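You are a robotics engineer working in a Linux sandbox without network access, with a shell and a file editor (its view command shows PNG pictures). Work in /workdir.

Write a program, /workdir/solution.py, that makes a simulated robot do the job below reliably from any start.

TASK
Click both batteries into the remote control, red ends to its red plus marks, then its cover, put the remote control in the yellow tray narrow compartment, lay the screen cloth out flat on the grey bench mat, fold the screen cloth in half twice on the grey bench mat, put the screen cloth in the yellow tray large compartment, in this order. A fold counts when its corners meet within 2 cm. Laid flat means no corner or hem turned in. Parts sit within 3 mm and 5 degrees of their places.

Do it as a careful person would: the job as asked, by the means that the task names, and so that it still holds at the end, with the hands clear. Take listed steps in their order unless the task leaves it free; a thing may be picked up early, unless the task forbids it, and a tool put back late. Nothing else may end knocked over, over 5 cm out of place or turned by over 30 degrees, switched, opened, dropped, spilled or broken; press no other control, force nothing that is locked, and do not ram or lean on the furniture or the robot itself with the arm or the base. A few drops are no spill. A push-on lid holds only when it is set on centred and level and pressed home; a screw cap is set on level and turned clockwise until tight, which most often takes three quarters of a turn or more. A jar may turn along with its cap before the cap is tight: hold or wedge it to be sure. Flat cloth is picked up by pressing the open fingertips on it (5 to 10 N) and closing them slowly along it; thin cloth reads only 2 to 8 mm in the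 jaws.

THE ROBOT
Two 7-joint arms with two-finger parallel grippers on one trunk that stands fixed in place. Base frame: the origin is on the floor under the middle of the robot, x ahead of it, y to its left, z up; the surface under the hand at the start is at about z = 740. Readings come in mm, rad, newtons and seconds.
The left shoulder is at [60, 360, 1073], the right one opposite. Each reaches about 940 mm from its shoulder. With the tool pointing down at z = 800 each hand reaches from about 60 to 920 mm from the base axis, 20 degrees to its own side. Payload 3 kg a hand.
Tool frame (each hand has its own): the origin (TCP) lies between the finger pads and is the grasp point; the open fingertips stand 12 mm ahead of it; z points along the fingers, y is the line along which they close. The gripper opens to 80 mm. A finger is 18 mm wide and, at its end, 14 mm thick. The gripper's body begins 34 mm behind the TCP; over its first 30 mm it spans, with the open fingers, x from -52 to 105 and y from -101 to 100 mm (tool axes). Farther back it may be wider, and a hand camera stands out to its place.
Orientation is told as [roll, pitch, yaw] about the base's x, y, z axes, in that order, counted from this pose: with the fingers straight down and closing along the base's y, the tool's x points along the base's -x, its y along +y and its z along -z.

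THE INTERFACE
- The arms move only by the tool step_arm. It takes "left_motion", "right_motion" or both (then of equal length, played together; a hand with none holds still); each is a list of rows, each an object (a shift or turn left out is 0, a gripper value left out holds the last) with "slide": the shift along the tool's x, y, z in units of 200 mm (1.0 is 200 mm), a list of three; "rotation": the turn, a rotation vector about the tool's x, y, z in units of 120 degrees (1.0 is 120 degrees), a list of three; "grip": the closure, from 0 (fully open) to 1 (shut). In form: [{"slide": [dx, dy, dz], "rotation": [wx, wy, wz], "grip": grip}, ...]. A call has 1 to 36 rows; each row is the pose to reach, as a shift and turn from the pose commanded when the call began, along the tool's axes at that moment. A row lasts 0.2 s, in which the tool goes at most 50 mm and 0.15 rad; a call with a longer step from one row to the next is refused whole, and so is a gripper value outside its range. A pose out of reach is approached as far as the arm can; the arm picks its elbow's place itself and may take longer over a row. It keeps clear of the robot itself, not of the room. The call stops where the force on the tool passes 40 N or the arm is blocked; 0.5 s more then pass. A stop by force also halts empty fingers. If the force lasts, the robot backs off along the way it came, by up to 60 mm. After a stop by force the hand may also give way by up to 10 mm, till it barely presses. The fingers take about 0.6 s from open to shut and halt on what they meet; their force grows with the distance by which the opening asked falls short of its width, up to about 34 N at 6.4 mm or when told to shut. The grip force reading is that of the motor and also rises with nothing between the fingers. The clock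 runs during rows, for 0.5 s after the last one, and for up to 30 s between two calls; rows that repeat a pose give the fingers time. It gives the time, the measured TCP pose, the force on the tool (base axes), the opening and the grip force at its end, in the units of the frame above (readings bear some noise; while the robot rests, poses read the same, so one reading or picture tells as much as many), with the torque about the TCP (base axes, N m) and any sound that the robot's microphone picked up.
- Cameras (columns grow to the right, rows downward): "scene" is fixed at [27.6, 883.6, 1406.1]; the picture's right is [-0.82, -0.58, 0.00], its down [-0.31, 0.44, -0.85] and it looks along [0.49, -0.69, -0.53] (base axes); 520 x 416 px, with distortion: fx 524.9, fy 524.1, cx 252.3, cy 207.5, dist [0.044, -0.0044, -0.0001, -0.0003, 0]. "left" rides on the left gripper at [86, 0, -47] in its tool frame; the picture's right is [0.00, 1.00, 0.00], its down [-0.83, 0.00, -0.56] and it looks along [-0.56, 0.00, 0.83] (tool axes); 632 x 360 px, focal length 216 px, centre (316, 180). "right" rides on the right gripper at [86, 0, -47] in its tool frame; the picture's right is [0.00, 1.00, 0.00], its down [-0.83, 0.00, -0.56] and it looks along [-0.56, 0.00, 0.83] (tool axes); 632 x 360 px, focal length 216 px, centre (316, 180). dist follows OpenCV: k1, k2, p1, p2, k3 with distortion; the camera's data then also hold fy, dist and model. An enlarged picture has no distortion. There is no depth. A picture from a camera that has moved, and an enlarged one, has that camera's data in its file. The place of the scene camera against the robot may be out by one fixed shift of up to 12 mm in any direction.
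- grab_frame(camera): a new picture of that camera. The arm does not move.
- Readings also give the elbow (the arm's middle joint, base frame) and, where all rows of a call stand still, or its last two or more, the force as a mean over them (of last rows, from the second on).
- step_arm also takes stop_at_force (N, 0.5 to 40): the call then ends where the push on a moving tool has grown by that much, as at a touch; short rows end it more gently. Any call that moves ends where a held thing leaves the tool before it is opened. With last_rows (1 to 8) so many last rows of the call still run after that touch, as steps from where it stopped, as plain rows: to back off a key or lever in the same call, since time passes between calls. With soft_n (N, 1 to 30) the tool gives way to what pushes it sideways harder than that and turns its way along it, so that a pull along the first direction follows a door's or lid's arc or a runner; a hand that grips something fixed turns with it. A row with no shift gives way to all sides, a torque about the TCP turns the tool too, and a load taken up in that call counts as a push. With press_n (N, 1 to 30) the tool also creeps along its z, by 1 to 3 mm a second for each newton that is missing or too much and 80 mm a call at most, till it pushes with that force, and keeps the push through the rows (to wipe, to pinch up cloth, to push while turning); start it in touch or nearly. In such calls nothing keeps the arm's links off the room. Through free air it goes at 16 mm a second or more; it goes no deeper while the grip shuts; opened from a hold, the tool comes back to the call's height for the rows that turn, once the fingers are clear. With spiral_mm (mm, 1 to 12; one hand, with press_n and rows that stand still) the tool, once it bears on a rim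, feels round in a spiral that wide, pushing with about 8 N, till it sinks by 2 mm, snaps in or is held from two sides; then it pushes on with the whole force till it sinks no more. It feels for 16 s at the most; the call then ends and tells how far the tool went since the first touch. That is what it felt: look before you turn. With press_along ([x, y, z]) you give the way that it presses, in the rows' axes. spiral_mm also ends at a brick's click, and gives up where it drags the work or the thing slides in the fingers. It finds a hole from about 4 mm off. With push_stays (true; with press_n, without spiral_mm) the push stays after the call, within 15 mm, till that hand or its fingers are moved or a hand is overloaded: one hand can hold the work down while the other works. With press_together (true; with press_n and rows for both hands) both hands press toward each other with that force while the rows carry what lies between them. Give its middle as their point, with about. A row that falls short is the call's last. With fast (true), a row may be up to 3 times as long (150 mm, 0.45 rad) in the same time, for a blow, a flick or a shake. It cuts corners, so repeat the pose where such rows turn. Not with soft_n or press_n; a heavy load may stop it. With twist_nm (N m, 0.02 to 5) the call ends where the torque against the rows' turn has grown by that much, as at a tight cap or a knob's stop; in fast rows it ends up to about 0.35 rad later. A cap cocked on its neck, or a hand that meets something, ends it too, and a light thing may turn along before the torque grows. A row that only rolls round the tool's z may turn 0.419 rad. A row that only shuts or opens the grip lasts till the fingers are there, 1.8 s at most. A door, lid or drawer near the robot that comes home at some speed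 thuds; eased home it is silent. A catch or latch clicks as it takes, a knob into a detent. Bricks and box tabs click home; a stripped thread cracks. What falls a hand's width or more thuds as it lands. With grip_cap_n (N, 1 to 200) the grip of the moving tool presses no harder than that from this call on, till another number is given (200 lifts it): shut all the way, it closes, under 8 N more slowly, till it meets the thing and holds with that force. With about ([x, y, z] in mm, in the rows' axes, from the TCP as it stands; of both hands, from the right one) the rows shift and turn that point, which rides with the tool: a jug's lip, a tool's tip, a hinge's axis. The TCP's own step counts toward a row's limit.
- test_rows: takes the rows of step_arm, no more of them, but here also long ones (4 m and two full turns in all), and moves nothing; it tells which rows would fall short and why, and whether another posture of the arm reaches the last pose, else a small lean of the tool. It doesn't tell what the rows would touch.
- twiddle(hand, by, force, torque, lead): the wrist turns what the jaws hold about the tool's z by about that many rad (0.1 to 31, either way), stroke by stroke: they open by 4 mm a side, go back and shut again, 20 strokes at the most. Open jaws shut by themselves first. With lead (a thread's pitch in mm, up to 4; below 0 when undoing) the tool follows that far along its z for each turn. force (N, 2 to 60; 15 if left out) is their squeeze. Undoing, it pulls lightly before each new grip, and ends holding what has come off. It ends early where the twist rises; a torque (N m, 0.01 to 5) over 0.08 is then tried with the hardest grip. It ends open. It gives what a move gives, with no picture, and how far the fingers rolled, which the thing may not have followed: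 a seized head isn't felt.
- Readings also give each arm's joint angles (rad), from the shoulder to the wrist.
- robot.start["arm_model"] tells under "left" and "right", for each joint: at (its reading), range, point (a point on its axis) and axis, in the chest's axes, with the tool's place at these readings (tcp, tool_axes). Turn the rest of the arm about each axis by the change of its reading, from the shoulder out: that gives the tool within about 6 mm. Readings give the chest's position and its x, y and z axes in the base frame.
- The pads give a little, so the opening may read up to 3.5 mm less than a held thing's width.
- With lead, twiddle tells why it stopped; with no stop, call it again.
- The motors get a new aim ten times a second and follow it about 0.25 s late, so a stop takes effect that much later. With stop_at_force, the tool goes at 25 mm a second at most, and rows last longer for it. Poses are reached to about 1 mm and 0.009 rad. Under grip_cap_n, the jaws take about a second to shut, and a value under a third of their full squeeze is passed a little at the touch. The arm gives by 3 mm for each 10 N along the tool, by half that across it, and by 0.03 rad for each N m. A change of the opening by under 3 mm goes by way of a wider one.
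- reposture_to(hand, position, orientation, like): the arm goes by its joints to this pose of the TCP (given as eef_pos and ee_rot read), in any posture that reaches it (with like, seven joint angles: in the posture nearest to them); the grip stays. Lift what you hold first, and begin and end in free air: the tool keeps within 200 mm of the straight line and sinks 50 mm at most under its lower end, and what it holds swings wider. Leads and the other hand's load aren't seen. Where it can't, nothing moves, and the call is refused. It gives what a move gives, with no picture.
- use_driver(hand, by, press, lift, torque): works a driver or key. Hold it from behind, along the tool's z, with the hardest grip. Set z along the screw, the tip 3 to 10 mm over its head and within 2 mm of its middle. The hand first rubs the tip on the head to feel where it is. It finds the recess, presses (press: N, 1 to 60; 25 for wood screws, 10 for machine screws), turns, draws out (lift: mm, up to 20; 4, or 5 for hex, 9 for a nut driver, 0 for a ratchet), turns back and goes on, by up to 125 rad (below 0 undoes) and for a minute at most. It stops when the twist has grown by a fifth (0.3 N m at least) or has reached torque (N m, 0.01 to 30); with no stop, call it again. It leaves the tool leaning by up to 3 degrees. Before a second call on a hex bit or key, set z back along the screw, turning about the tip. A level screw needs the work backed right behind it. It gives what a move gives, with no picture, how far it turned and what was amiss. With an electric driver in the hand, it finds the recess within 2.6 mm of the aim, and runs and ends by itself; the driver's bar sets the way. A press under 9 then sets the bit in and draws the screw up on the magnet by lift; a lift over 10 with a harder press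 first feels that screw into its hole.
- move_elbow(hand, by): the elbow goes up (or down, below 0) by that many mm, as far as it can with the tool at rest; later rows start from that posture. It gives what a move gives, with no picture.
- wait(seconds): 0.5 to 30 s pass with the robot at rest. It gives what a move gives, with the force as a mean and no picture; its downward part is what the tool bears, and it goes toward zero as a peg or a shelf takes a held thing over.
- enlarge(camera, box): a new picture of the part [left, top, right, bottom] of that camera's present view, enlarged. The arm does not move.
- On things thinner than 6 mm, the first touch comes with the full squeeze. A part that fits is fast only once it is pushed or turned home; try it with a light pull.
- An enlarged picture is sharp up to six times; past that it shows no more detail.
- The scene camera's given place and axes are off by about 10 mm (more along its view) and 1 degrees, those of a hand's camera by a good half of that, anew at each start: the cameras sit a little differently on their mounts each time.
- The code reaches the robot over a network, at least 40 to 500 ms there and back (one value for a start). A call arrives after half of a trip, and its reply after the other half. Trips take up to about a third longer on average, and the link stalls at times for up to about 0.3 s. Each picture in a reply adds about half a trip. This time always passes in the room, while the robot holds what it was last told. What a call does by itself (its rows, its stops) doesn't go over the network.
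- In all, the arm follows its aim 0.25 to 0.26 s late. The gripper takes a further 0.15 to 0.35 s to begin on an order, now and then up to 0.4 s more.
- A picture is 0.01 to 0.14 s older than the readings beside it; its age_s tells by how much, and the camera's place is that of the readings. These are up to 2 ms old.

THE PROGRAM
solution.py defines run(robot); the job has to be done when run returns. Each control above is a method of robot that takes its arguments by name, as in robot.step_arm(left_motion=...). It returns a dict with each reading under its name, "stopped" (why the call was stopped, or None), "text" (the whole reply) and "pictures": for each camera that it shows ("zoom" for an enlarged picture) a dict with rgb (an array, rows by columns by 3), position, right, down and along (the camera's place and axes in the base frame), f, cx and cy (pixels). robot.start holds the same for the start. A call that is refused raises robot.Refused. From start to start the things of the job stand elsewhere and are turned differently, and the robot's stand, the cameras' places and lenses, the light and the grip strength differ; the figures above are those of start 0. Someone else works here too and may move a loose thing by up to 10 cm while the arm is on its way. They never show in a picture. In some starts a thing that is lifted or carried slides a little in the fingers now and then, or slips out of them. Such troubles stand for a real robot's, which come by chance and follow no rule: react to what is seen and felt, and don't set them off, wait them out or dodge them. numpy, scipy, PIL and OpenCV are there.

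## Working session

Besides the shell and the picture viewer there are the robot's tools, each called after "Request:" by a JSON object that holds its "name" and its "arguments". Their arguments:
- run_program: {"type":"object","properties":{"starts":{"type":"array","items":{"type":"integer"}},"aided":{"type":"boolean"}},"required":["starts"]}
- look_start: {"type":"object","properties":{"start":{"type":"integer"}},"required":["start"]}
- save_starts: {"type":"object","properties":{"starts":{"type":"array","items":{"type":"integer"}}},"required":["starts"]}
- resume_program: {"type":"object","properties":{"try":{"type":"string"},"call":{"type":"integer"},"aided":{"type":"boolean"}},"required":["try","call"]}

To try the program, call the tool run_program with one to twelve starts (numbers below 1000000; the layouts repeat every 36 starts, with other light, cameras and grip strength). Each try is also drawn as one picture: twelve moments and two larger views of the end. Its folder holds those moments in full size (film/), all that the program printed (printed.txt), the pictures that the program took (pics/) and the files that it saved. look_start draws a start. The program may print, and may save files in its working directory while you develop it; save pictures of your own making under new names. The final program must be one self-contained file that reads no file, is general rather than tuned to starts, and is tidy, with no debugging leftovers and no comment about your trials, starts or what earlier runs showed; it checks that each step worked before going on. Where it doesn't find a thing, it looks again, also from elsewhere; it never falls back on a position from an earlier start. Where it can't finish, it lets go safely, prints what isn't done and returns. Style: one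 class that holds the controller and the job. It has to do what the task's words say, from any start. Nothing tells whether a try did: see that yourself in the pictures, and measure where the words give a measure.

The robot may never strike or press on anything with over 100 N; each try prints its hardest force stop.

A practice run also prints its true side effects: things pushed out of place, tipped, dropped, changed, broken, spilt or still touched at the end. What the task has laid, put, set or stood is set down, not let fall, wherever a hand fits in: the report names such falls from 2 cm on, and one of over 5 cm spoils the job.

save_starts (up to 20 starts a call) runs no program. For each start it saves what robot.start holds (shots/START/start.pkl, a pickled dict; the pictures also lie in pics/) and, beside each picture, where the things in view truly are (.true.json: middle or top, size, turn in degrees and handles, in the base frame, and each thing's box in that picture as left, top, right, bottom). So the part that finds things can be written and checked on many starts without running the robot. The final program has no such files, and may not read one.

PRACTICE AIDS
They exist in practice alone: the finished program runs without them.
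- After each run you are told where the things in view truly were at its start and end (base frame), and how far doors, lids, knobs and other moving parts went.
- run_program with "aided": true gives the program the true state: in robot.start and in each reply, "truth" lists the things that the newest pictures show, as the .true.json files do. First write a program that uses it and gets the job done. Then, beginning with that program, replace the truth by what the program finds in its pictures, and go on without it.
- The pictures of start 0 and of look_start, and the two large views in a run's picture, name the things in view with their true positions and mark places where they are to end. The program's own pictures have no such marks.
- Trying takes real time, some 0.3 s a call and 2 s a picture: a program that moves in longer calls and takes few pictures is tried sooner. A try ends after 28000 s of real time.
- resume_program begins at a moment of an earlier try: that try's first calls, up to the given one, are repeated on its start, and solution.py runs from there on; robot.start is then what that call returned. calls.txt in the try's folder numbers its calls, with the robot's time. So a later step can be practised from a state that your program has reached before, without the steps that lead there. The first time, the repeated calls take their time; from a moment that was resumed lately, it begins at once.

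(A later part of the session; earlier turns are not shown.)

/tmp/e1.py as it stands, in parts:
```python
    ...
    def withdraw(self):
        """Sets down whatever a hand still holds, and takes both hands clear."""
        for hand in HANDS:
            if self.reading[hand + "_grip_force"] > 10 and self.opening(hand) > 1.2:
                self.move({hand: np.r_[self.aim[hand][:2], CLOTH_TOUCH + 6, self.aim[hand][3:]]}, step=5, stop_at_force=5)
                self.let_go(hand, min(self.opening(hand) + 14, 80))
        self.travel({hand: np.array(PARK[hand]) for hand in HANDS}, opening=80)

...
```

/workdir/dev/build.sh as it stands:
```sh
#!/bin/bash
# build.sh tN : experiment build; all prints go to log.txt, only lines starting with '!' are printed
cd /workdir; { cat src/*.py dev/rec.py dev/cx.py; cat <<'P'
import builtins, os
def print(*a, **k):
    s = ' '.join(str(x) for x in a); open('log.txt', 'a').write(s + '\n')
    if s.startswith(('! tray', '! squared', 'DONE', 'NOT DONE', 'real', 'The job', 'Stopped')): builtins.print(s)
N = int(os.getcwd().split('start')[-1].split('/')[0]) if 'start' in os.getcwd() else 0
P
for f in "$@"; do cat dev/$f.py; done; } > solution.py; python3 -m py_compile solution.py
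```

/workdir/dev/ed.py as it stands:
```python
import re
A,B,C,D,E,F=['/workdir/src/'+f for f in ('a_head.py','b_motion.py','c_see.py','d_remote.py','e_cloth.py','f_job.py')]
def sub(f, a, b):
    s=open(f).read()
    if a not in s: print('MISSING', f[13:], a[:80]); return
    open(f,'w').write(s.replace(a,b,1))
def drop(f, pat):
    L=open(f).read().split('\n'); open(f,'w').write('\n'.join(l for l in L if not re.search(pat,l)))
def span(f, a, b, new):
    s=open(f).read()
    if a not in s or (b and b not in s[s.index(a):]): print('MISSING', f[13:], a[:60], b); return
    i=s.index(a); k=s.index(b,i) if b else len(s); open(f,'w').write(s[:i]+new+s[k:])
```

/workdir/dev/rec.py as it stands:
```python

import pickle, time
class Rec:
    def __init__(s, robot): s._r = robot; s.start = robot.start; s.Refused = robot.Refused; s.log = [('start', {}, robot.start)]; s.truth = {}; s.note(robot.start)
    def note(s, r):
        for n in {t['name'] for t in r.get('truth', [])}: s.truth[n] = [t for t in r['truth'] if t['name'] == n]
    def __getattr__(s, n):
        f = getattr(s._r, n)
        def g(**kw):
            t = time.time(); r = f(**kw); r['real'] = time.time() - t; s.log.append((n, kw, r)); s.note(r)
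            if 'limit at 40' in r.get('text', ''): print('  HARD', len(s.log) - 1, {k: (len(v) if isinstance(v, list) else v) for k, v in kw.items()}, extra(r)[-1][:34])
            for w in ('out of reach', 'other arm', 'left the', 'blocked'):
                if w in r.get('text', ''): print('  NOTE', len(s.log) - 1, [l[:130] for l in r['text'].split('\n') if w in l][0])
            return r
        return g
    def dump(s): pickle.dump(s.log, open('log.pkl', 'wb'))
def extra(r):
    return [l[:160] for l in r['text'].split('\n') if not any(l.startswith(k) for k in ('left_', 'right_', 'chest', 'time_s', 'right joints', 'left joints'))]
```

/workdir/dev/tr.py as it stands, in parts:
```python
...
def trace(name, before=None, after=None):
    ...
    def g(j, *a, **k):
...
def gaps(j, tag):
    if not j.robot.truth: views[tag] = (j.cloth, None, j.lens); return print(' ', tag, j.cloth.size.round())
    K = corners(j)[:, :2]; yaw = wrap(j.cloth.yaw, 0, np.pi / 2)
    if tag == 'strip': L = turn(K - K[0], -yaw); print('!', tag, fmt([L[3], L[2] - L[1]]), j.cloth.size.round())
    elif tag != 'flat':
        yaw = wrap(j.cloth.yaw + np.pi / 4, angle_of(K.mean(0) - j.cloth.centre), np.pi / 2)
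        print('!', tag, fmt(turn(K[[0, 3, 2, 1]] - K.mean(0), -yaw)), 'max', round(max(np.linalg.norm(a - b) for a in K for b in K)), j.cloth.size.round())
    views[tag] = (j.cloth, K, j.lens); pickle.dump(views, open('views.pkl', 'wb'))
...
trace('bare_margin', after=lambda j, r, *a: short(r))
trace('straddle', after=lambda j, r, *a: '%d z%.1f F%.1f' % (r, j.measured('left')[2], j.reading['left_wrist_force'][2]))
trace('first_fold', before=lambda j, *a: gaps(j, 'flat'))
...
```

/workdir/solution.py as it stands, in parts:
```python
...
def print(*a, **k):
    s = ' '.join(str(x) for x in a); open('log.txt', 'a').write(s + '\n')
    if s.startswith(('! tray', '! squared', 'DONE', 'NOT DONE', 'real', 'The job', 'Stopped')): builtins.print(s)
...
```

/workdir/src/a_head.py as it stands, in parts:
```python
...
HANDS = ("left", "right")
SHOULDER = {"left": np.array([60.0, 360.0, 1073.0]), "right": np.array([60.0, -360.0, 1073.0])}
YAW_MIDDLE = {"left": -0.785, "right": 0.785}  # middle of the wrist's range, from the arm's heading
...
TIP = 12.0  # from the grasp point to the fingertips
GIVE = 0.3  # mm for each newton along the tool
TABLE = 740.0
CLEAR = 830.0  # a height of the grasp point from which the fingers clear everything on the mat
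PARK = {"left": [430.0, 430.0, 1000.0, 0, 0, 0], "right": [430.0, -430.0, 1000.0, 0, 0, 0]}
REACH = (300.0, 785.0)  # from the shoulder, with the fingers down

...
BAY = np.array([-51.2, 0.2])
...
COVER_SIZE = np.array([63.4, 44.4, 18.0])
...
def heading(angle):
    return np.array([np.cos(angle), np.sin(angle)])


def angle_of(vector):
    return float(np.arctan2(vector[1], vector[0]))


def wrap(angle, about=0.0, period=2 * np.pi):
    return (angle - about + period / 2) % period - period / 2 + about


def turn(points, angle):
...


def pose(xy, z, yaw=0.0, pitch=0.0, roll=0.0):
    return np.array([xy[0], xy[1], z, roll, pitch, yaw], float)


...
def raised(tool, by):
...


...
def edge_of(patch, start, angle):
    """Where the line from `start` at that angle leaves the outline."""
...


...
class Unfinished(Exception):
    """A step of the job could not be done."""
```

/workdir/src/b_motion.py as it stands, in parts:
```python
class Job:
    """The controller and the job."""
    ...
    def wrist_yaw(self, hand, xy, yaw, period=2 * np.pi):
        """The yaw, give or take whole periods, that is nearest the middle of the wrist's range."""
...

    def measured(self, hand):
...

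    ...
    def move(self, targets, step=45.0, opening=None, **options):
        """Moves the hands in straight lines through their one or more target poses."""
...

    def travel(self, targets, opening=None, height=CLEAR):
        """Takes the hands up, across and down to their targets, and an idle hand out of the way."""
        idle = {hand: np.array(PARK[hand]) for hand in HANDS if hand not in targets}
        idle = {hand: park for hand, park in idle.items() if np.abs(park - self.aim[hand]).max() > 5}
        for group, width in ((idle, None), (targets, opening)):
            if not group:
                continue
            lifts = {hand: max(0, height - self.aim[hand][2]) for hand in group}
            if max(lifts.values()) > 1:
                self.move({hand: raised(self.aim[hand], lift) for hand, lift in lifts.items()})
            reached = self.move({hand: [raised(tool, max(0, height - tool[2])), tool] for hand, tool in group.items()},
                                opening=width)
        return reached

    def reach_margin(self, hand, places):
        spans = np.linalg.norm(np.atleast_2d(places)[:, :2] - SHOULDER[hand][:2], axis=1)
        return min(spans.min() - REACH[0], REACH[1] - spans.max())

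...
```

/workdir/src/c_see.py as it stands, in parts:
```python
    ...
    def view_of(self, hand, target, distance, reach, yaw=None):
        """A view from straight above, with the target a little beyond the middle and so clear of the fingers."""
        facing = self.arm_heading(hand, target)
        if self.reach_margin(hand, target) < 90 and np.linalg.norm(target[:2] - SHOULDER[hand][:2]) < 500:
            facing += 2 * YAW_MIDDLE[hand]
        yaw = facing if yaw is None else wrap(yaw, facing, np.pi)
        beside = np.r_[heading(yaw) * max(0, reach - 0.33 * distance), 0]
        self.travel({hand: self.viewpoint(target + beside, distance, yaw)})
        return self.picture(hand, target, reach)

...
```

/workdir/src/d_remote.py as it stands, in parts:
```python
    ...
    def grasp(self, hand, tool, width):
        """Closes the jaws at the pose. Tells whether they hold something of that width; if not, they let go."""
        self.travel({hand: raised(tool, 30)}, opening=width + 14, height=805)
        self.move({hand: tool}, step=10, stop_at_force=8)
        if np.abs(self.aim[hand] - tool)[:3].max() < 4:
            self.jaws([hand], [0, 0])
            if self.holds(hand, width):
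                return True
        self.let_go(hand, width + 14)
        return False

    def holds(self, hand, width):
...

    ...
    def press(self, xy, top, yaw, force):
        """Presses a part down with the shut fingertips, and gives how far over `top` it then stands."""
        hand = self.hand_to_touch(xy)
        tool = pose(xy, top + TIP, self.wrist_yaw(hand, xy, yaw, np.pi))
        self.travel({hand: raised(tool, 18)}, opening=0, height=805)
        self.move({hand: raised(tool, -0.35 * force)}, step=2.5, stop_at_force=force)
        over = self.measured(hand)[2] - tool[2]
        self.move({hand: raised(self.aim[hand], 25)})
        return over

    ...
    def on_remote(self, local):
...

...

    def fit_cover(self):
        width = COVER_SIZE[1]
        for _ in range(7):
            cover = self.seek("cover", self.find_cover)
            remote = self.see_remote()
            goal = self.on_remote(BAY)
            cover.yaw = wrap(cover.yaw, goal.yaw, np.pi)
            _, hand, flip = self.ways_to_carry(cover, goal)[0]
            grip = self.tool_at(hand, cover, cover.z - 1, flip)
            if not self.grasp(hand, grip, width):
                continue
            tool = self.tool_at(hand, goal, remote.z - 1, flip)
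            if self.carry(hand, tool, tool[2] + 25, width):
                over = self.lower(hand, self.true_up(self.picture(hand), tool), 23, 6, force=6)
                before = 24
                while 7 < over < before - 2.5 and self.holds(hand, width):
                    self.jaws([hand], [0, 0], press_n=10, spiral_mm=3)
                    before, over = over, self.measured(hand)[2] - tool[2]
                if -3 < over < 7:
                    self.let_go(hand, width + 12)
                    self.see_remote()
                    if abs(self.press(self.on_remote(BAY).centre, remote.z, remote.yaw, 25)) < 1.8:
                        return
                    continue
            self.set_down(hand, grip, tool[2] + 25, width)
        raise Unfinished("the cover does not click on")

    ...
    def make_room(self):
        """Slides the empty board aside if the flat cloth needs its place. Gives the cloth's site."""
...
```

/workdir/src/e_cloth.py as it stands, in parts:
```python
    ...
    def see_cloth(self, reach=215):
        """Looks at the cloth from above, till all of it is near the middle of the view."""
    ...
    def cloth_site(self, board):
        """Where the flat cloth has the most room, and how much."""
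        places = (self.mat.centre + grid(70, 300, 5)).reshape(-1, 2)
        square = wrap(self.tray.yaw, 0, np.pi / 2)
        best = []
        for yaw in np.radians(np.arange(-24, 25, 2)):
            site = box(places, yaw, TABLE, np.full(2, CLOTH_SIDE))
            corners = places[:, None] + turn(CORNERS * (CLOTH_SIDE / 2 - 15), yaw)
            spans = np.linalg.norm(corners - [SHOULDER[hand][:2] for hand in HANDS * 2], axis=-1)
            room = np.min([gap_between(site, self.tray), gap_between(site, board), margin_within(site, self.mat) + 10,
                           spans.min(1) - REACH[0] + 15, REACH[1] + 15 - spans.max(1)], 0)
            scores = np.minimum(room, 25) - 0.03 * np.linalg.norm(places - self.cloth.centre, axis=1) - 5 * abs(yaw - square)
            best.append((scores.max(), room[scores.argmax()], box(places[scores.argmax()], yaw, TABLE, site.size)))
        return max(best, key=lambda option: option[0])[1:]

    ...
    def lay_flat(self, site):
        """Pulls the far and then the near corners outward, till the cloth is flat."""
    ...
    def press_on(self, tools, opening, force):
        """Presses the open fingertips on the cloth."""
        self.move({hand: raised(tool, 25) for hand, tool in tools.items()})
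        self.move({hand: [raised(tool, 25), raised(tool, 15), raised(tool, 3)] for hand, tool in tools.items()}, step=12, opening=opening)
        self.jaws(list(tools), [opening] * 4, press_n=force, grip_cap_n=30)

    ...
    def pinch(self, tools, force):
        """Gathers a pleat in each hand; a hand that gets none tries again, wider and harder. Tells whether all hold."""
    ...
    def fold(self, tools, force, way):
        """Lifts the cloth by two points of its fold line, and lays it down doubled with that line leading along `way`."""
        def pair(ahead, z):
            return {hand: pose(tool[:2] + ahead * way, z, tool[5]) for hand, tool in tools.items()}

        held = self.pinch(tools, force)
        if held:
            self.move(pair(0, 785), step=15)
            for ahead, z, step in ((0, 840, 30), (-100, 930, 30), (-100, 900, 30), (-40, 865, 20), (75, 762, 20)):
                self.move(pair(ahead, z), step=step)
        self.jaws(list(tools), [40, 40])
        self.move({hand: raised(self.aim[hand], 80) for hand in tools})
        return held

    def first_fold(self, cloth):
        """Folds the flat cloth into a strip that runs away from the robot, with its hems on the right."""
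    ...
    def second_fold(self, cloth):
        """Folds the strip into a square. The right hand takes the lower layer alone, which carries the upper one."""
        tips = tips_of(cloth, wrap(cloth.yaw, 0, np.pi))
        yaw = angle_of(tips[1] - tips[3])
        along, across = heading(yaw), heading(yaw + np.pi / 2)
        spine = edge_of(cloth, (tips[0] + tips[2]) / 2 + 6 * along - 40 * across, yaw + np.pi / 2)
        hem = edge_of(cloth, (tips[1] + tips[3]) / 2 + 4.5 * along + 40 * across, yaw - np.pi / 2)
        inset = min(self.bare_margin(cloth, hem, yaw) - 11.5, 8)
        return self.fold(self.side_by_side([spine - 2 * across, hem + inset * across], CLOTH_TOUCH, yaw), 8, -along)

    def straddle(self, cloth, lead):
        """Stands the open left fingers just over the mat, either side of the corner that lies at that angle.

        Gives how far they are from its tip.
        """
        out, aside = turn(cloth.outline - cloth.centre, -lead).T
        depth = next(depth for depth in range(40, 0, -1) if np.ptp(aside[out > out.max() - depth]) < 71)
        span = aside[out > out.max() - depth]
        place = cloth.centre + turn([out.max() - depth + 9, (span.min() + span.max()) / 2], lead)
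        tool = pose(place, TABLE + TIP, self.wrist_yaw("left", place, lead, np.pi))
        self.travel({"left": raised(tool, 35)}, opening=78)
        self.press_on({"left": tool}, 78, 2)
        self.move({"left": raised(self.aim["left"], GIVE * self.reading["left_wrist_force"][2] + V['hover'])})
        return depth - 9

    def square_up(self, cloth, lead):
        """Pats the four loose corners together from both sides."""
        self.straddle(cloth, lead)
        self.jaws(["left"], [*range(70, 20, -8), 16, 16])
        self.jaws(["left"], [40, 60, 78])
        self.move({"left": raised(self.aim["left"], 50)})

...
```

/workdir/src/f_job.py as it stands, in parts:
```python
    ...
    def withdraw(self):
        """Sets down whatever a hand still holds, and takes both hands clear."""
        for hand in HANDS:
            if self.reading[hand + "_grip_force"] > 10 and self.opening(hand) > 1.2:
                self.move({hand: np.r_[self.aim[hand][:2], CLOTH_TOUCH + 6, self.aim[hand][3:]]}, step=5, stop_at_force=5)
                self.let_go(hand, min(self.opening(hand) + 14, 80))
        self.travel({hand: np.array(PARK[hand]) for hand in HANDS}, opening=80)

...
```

```bash
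cd /workdir
cat > /tmp/e.py <<'E'
exec(open('/workdir/dev/ed.py').read())
sub(A,'''PARK = {"left": [430.0, 430.0, 1000.0, 0, 0, 0], "right": [430.0, -430.0, 1000.0, 0, 0, 0]}
REACH = (300.0, 785.0)''','''PARK = {"left": np.array([400.0, 600.0, 1020.0, 0, 0, 0]), "right": np.array([400.0, -600.0, 1020.0, 0, 0, 0])}
PARK_JOINTS = [-0.6, -0.3, 0.0, 2.45, 0.0, 1.0, -0.6]
REACH = (260.0, 785.0)''')
span(B,'    def travel(self','    def reach_margin','''    def rise(self, hands, height):
        lifts = {hand: max(0, height - self.aim[hand][2]) for hand in hands}
        if max(lifts.values()) > 1:
            self.move({hand: raised(self.aim[hand], lift) for hand, lift in lifts.items()})

    def park(self, hands):
        """Takes the hands out to the sides, and their arms back to a plain posture."""
        for hand in hands:
            if np.abs(PARK[hand] - self.aim[hand]).max() > 5:
                self.rise([hand], CLEAR + 60)
                try:
                    self.reading = self.robot.reposture_to(hand=hand, position=list(PARK[hand][:3]),
                                                           orientation=list(PARK[hand][3:]), like=PARK_JOINTS)
                    self.aim[hand] = PARK[hand].copy()
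                except self.robot.Refused:
                    if not self.move({hand: PARK[hand]}):
                        raise Unfinished(f"the {hand} arm cannot get out of the way")

    def travel(self, targets, opening=None, height=CLEAR):
        """Takes the hands up, across and down to their targets, with an idle hand parked. Tells whether they got there."""
        self.park([hand for hand in HANDS if hand not in targets])
        for attempt in range(2):
            if attempt:
                self.park(targets)
            self.rise(targets, height)
            if self.move({hand: [raised(tool, max(0, height - tool[2])), tool] for hand, tool in targets.items()}, opening=opening):
                return True
        return False

''')
sub(C,'''        if self.reach_margin(hand, target) < 90 and np.linalg.norm(target[:2] - SHOULDER[hand][:2]) < 500:
            facing += 2 * YAW_MIDDLE[hand]
''','')
sub(D,'''        self.travel({hand: raised(tool, 30)}, opening=width + 14, height=805)
        self.move({hand: tool}, step=10, stop_at_force=8)''','''        if not self.travel({hand: raised(tool, 30)}, opening=width + 14, height=805):
            return False
        self.move({hand: tool}, step=10, stop_at_force=8)''')
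sub(D,'''        self.travel({hand: raised(tool, 18)}, opening=0, height=805)
''','''        if not self.travel({hand: raised(tool, 18)}, opening=0, height=805):
            return np.inf
''')
sub(D,'''                before = 24
                while 7 < over < before - 2.5 and self.holds(hand, width):
                    self.jaws([hand], [0, 0], press_n=10, spiral_mm=3)
                    before, over = over, self.measured(hand)[2] - tool[2]
''','''                if over > 7:
                    over = self.feel_on(hand, tool)
''')
sub(D,'''    def fit_cover(self):''','''    def feel_on(self, hand, tool):
        """Shifts the held cover bit by bit toward the wall that it stands on, till it sinks. Gives how far over it ends."""
        for step in np.linspace(0.8, 0.4, 12):
            self.jaws([hand], [0] * 4, press_n=7)
            over = self.measured(hand)[2] - tool[2]
            if over < 6 or not self.holds(hand, COVER_SIZE[1]):
                break
            moment = self.reading[hand + "_moment"]
            way = angle_of([-moment[1], moment[0]]) if over < 14 else self.remote.yaw + np.pi
            lifted = raised(self.aim[hand], 4)
            self.move({hand: [lifted] + [lifted + np.r_[step * heading(way), 0, 0, 0, 0]] * 2})
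        return over

    def fit_cover(self):''')
sub(E,'''for hand, tool in tools.items()}, step=12, opening=opening)
''','''for hand, tool in tools.items()}, step=12, opening=opening)
''')
span(E,'''        self.move({hand: raised(tool, 25) for''','''        self.jaws(list(tools), [opening] * 4''','''        self.move({hand: raised(tool, 25) for hand, tool in tools.items()})
        self.move({hand: [raised(tool, 25), raised(tool, 15), raised(tool, 6)] for hand, tool in tools.items()}, step=12, opening=opening)
''')
sub(E,'''        held = self.pinch(tools, force)''','''        self.park(HANDS)
        held = self.pinch(tools, force)''')
sub(E,'spans.min(1) - REACH[0] + 15','spans.min(1) - REACH[0] - 25')
span(E,'    def straddle','    def square_up','''    def stand(self, place, yaw, opening):
        """Stands the open left fingers just over the mat."""
        tool = pose(place, TABLE + TIP, self.wrist_yaw("left", place, yaw, np.pi))
        self.travel({"left": raised(tool, 35)}, opening=opening)
        self.press_on({"left": tool}, opening, 2)
        self.move({"left": raised(self.aim["left"], GIVE * self.reading["left_wrist_force"][2] + 0.8)})

    def straddle(self, cloth, lead, opening=78):
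        """Stands the left fingers either side of the corner that lies at that angle. Gives how far they are from its tip."""
        out, aside = turn(cloth.outline - cloth.centre, -lead).T
        depth = next(depth for depth in range(40, 0, -1) if np.ptp(aside[out > out.max() - depth]) < opening - 7)
        span = aside[out > out.max() - depth]
        self.stand(cloth.centre + turn([out.max() - depth + 9, (span.min() + span.max()) / 2], lead), lead, opening)
        return depth - 9

''')
sub(E,'+ 6 * along','+ (V["bias"] + 1.5) * along'); sub(E,'+ 4.5 * along','+ V["bias"] * along')
sub(F,'''        self.travel({hand: np.array(PARK[hand]) for hand in HANDS}, opening=80)''','''        self.park(HANDS)''')
E
python3 /tmp/e.py
cat > dev/t9.py <<'E'
v = N // 36 % 6
V = dict(bias=[0.5, 8.5][N // 216 % 2])
_jaws = Job.jaws
def jaws(j, hs, o, **k):
    r = _jaws(j, hs, o, **k)
    if k.get('press_n') == 7:
        h = hs[0]; M = j.reading[h + '_moment']; F = j.reading[h + '_wrist_force']; g = j.on_remote(BAY)
        print('  poke', turn(j.measured(h)[:2] - g.centre, -g.yaw).round(1), 'z%.1f' % (j.measured(h)[2] - j.remote.z + 1), 'F%.0f' % F[2], turn(np.array([-M[1], M[0]]) * 1000 / max(F[2], 1), -g.yaw).round(), 'snap' * ('snap' in j.reading['text']))
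    return r
Job.jaws = jaws
trace('travel', after=lambda j, r, t, **k: None if r else 'FAILED %s' % {h[0]: p.round(1) for h, p in t.items()})
def push(j, way, d):
    j.move({'left': j.aim['left'] + np.r_[d * heading(way), 0, 0, 0, 0]}, step=5, stop_at_force=15)
    j.move({'left': [j.aim['left'] + np.r_[-15 * heading(way), z, 0, 0, 0] for z in (1, 50)]})
def pat(j, c, lead):
    if v == 2:
        for k, (way, side, d) in enumerate(((lead + np.pi / 4, -1, 28), (lead - np.pi / 4, 1, 20))):
            if k: c = j.see_cloth(140)
            e = edge_of(c, c.centre + 48 * heading(way + side * np.pi / 2), way)
            j.stand(e + 15 * heading(way), way, 30); push(j, way + np.pi, d)
    else:
        W, d = {0: (24, 28), 1: (44, 28), 3: (34, 20), 4: (64, 28), 5: (44, 48)}[v]
        j.straddle(c, lead, W); push(j, lead + np.pi, d)
def look(j, tag):
    c = j.see_cloth(140); gaps(j, tag); return c, wrap(c.yaw + np.pi / 4, j.lead, np.pi / 2)
def fold_cloth(j):
    j.first_fold(j.lay_flat(j.make_room())); strip = j.see_cloth(); j.second_fold(strip); j.lead = wrap(strip.yaw, 0, np.pi) - np.pi / 4
    c, lead = look(j, 'q'); pat(j, c, lead)
    c, lead = look(j, 'pat1'); Job._square(j, c, lead)
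    c, lead = look(j, 'sq'); pat(j, c, lead)
Job.fold_cloth = fold_cloth; Job._square = Job.square_up
def run(robot):
    j = Job(Rec(robot))
    for step in (j.survey, j.fit_batteries, j.fit_cover, j.stow_remote, j.fold_cloth, j.stow_cloth, j.restore_board):
        try: step()
        except Unfinished as e: print('NOT DONE', e)
    j.withdraw()
E
sed -i "s/return print(' ', tag, j.cloth.size.round())/return print(' ', tag, j.cloth.size.round())/; s/trace('straddle', after=lambda j, r, \*a:/trace('straddle', after=lambda j, r, *a, **k:/" dev/tr.py
python3 - <<'E'
s=open('/workdir/dev/rec.py').read()
s=s.replace("""            for w in ('out of reach', 'other arm', 'left the', 'blocked'):
                if w in r.get('text', ''): print('  NOTE', len(s.log) - 1, [l[:130] for l in r['text'].split('\\n') if w in l][0])""","""            for w in ('out of reach', 'other arm', 'blocked'):
                if w in r.get('text', ''): print('  NOTE', len(s.log) - 1, [l.replace('out of reach, approached as far as the arm can', '')[:90] for l in r['text'].split('\\n') if w in l][0]); break""")
s=s.replace("t = time.time(); r = f(**kw);","""t = time.time()
            try: r = f(**kw)
            except s.Refused as e: print('  REFUSED', n, str(e)[:150]); raise
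            if n == 'reposture_to' and np.abs(np.array(r[kw['hand'] + '_joint angles']) - kw['like']).max() > 0.3: print('  REPOSED', r[kw['hand'] + '_joint angles'], extra(r))
           """)
open('/workdir/dev/rec.py','w').write(s)
E
sed -i "s/'! tray', '! squared', /'! tray', /" dev/build.sh; bash dev/build.sh tr t9; python3 - <<'E'
# starts: (layout, variant, bias index)
L=[16,21,27,31,0,11,4,33,22,18,2,9]
print([ (8+i//6)*216+ (i%6)*36+l+216 for i,l in enumerate(L)])
E
```

```text
[1960, 2001, 2043, 2083, 2088, 2135, 2164, 2229, 2254, 2286, 2306, 2349]
```

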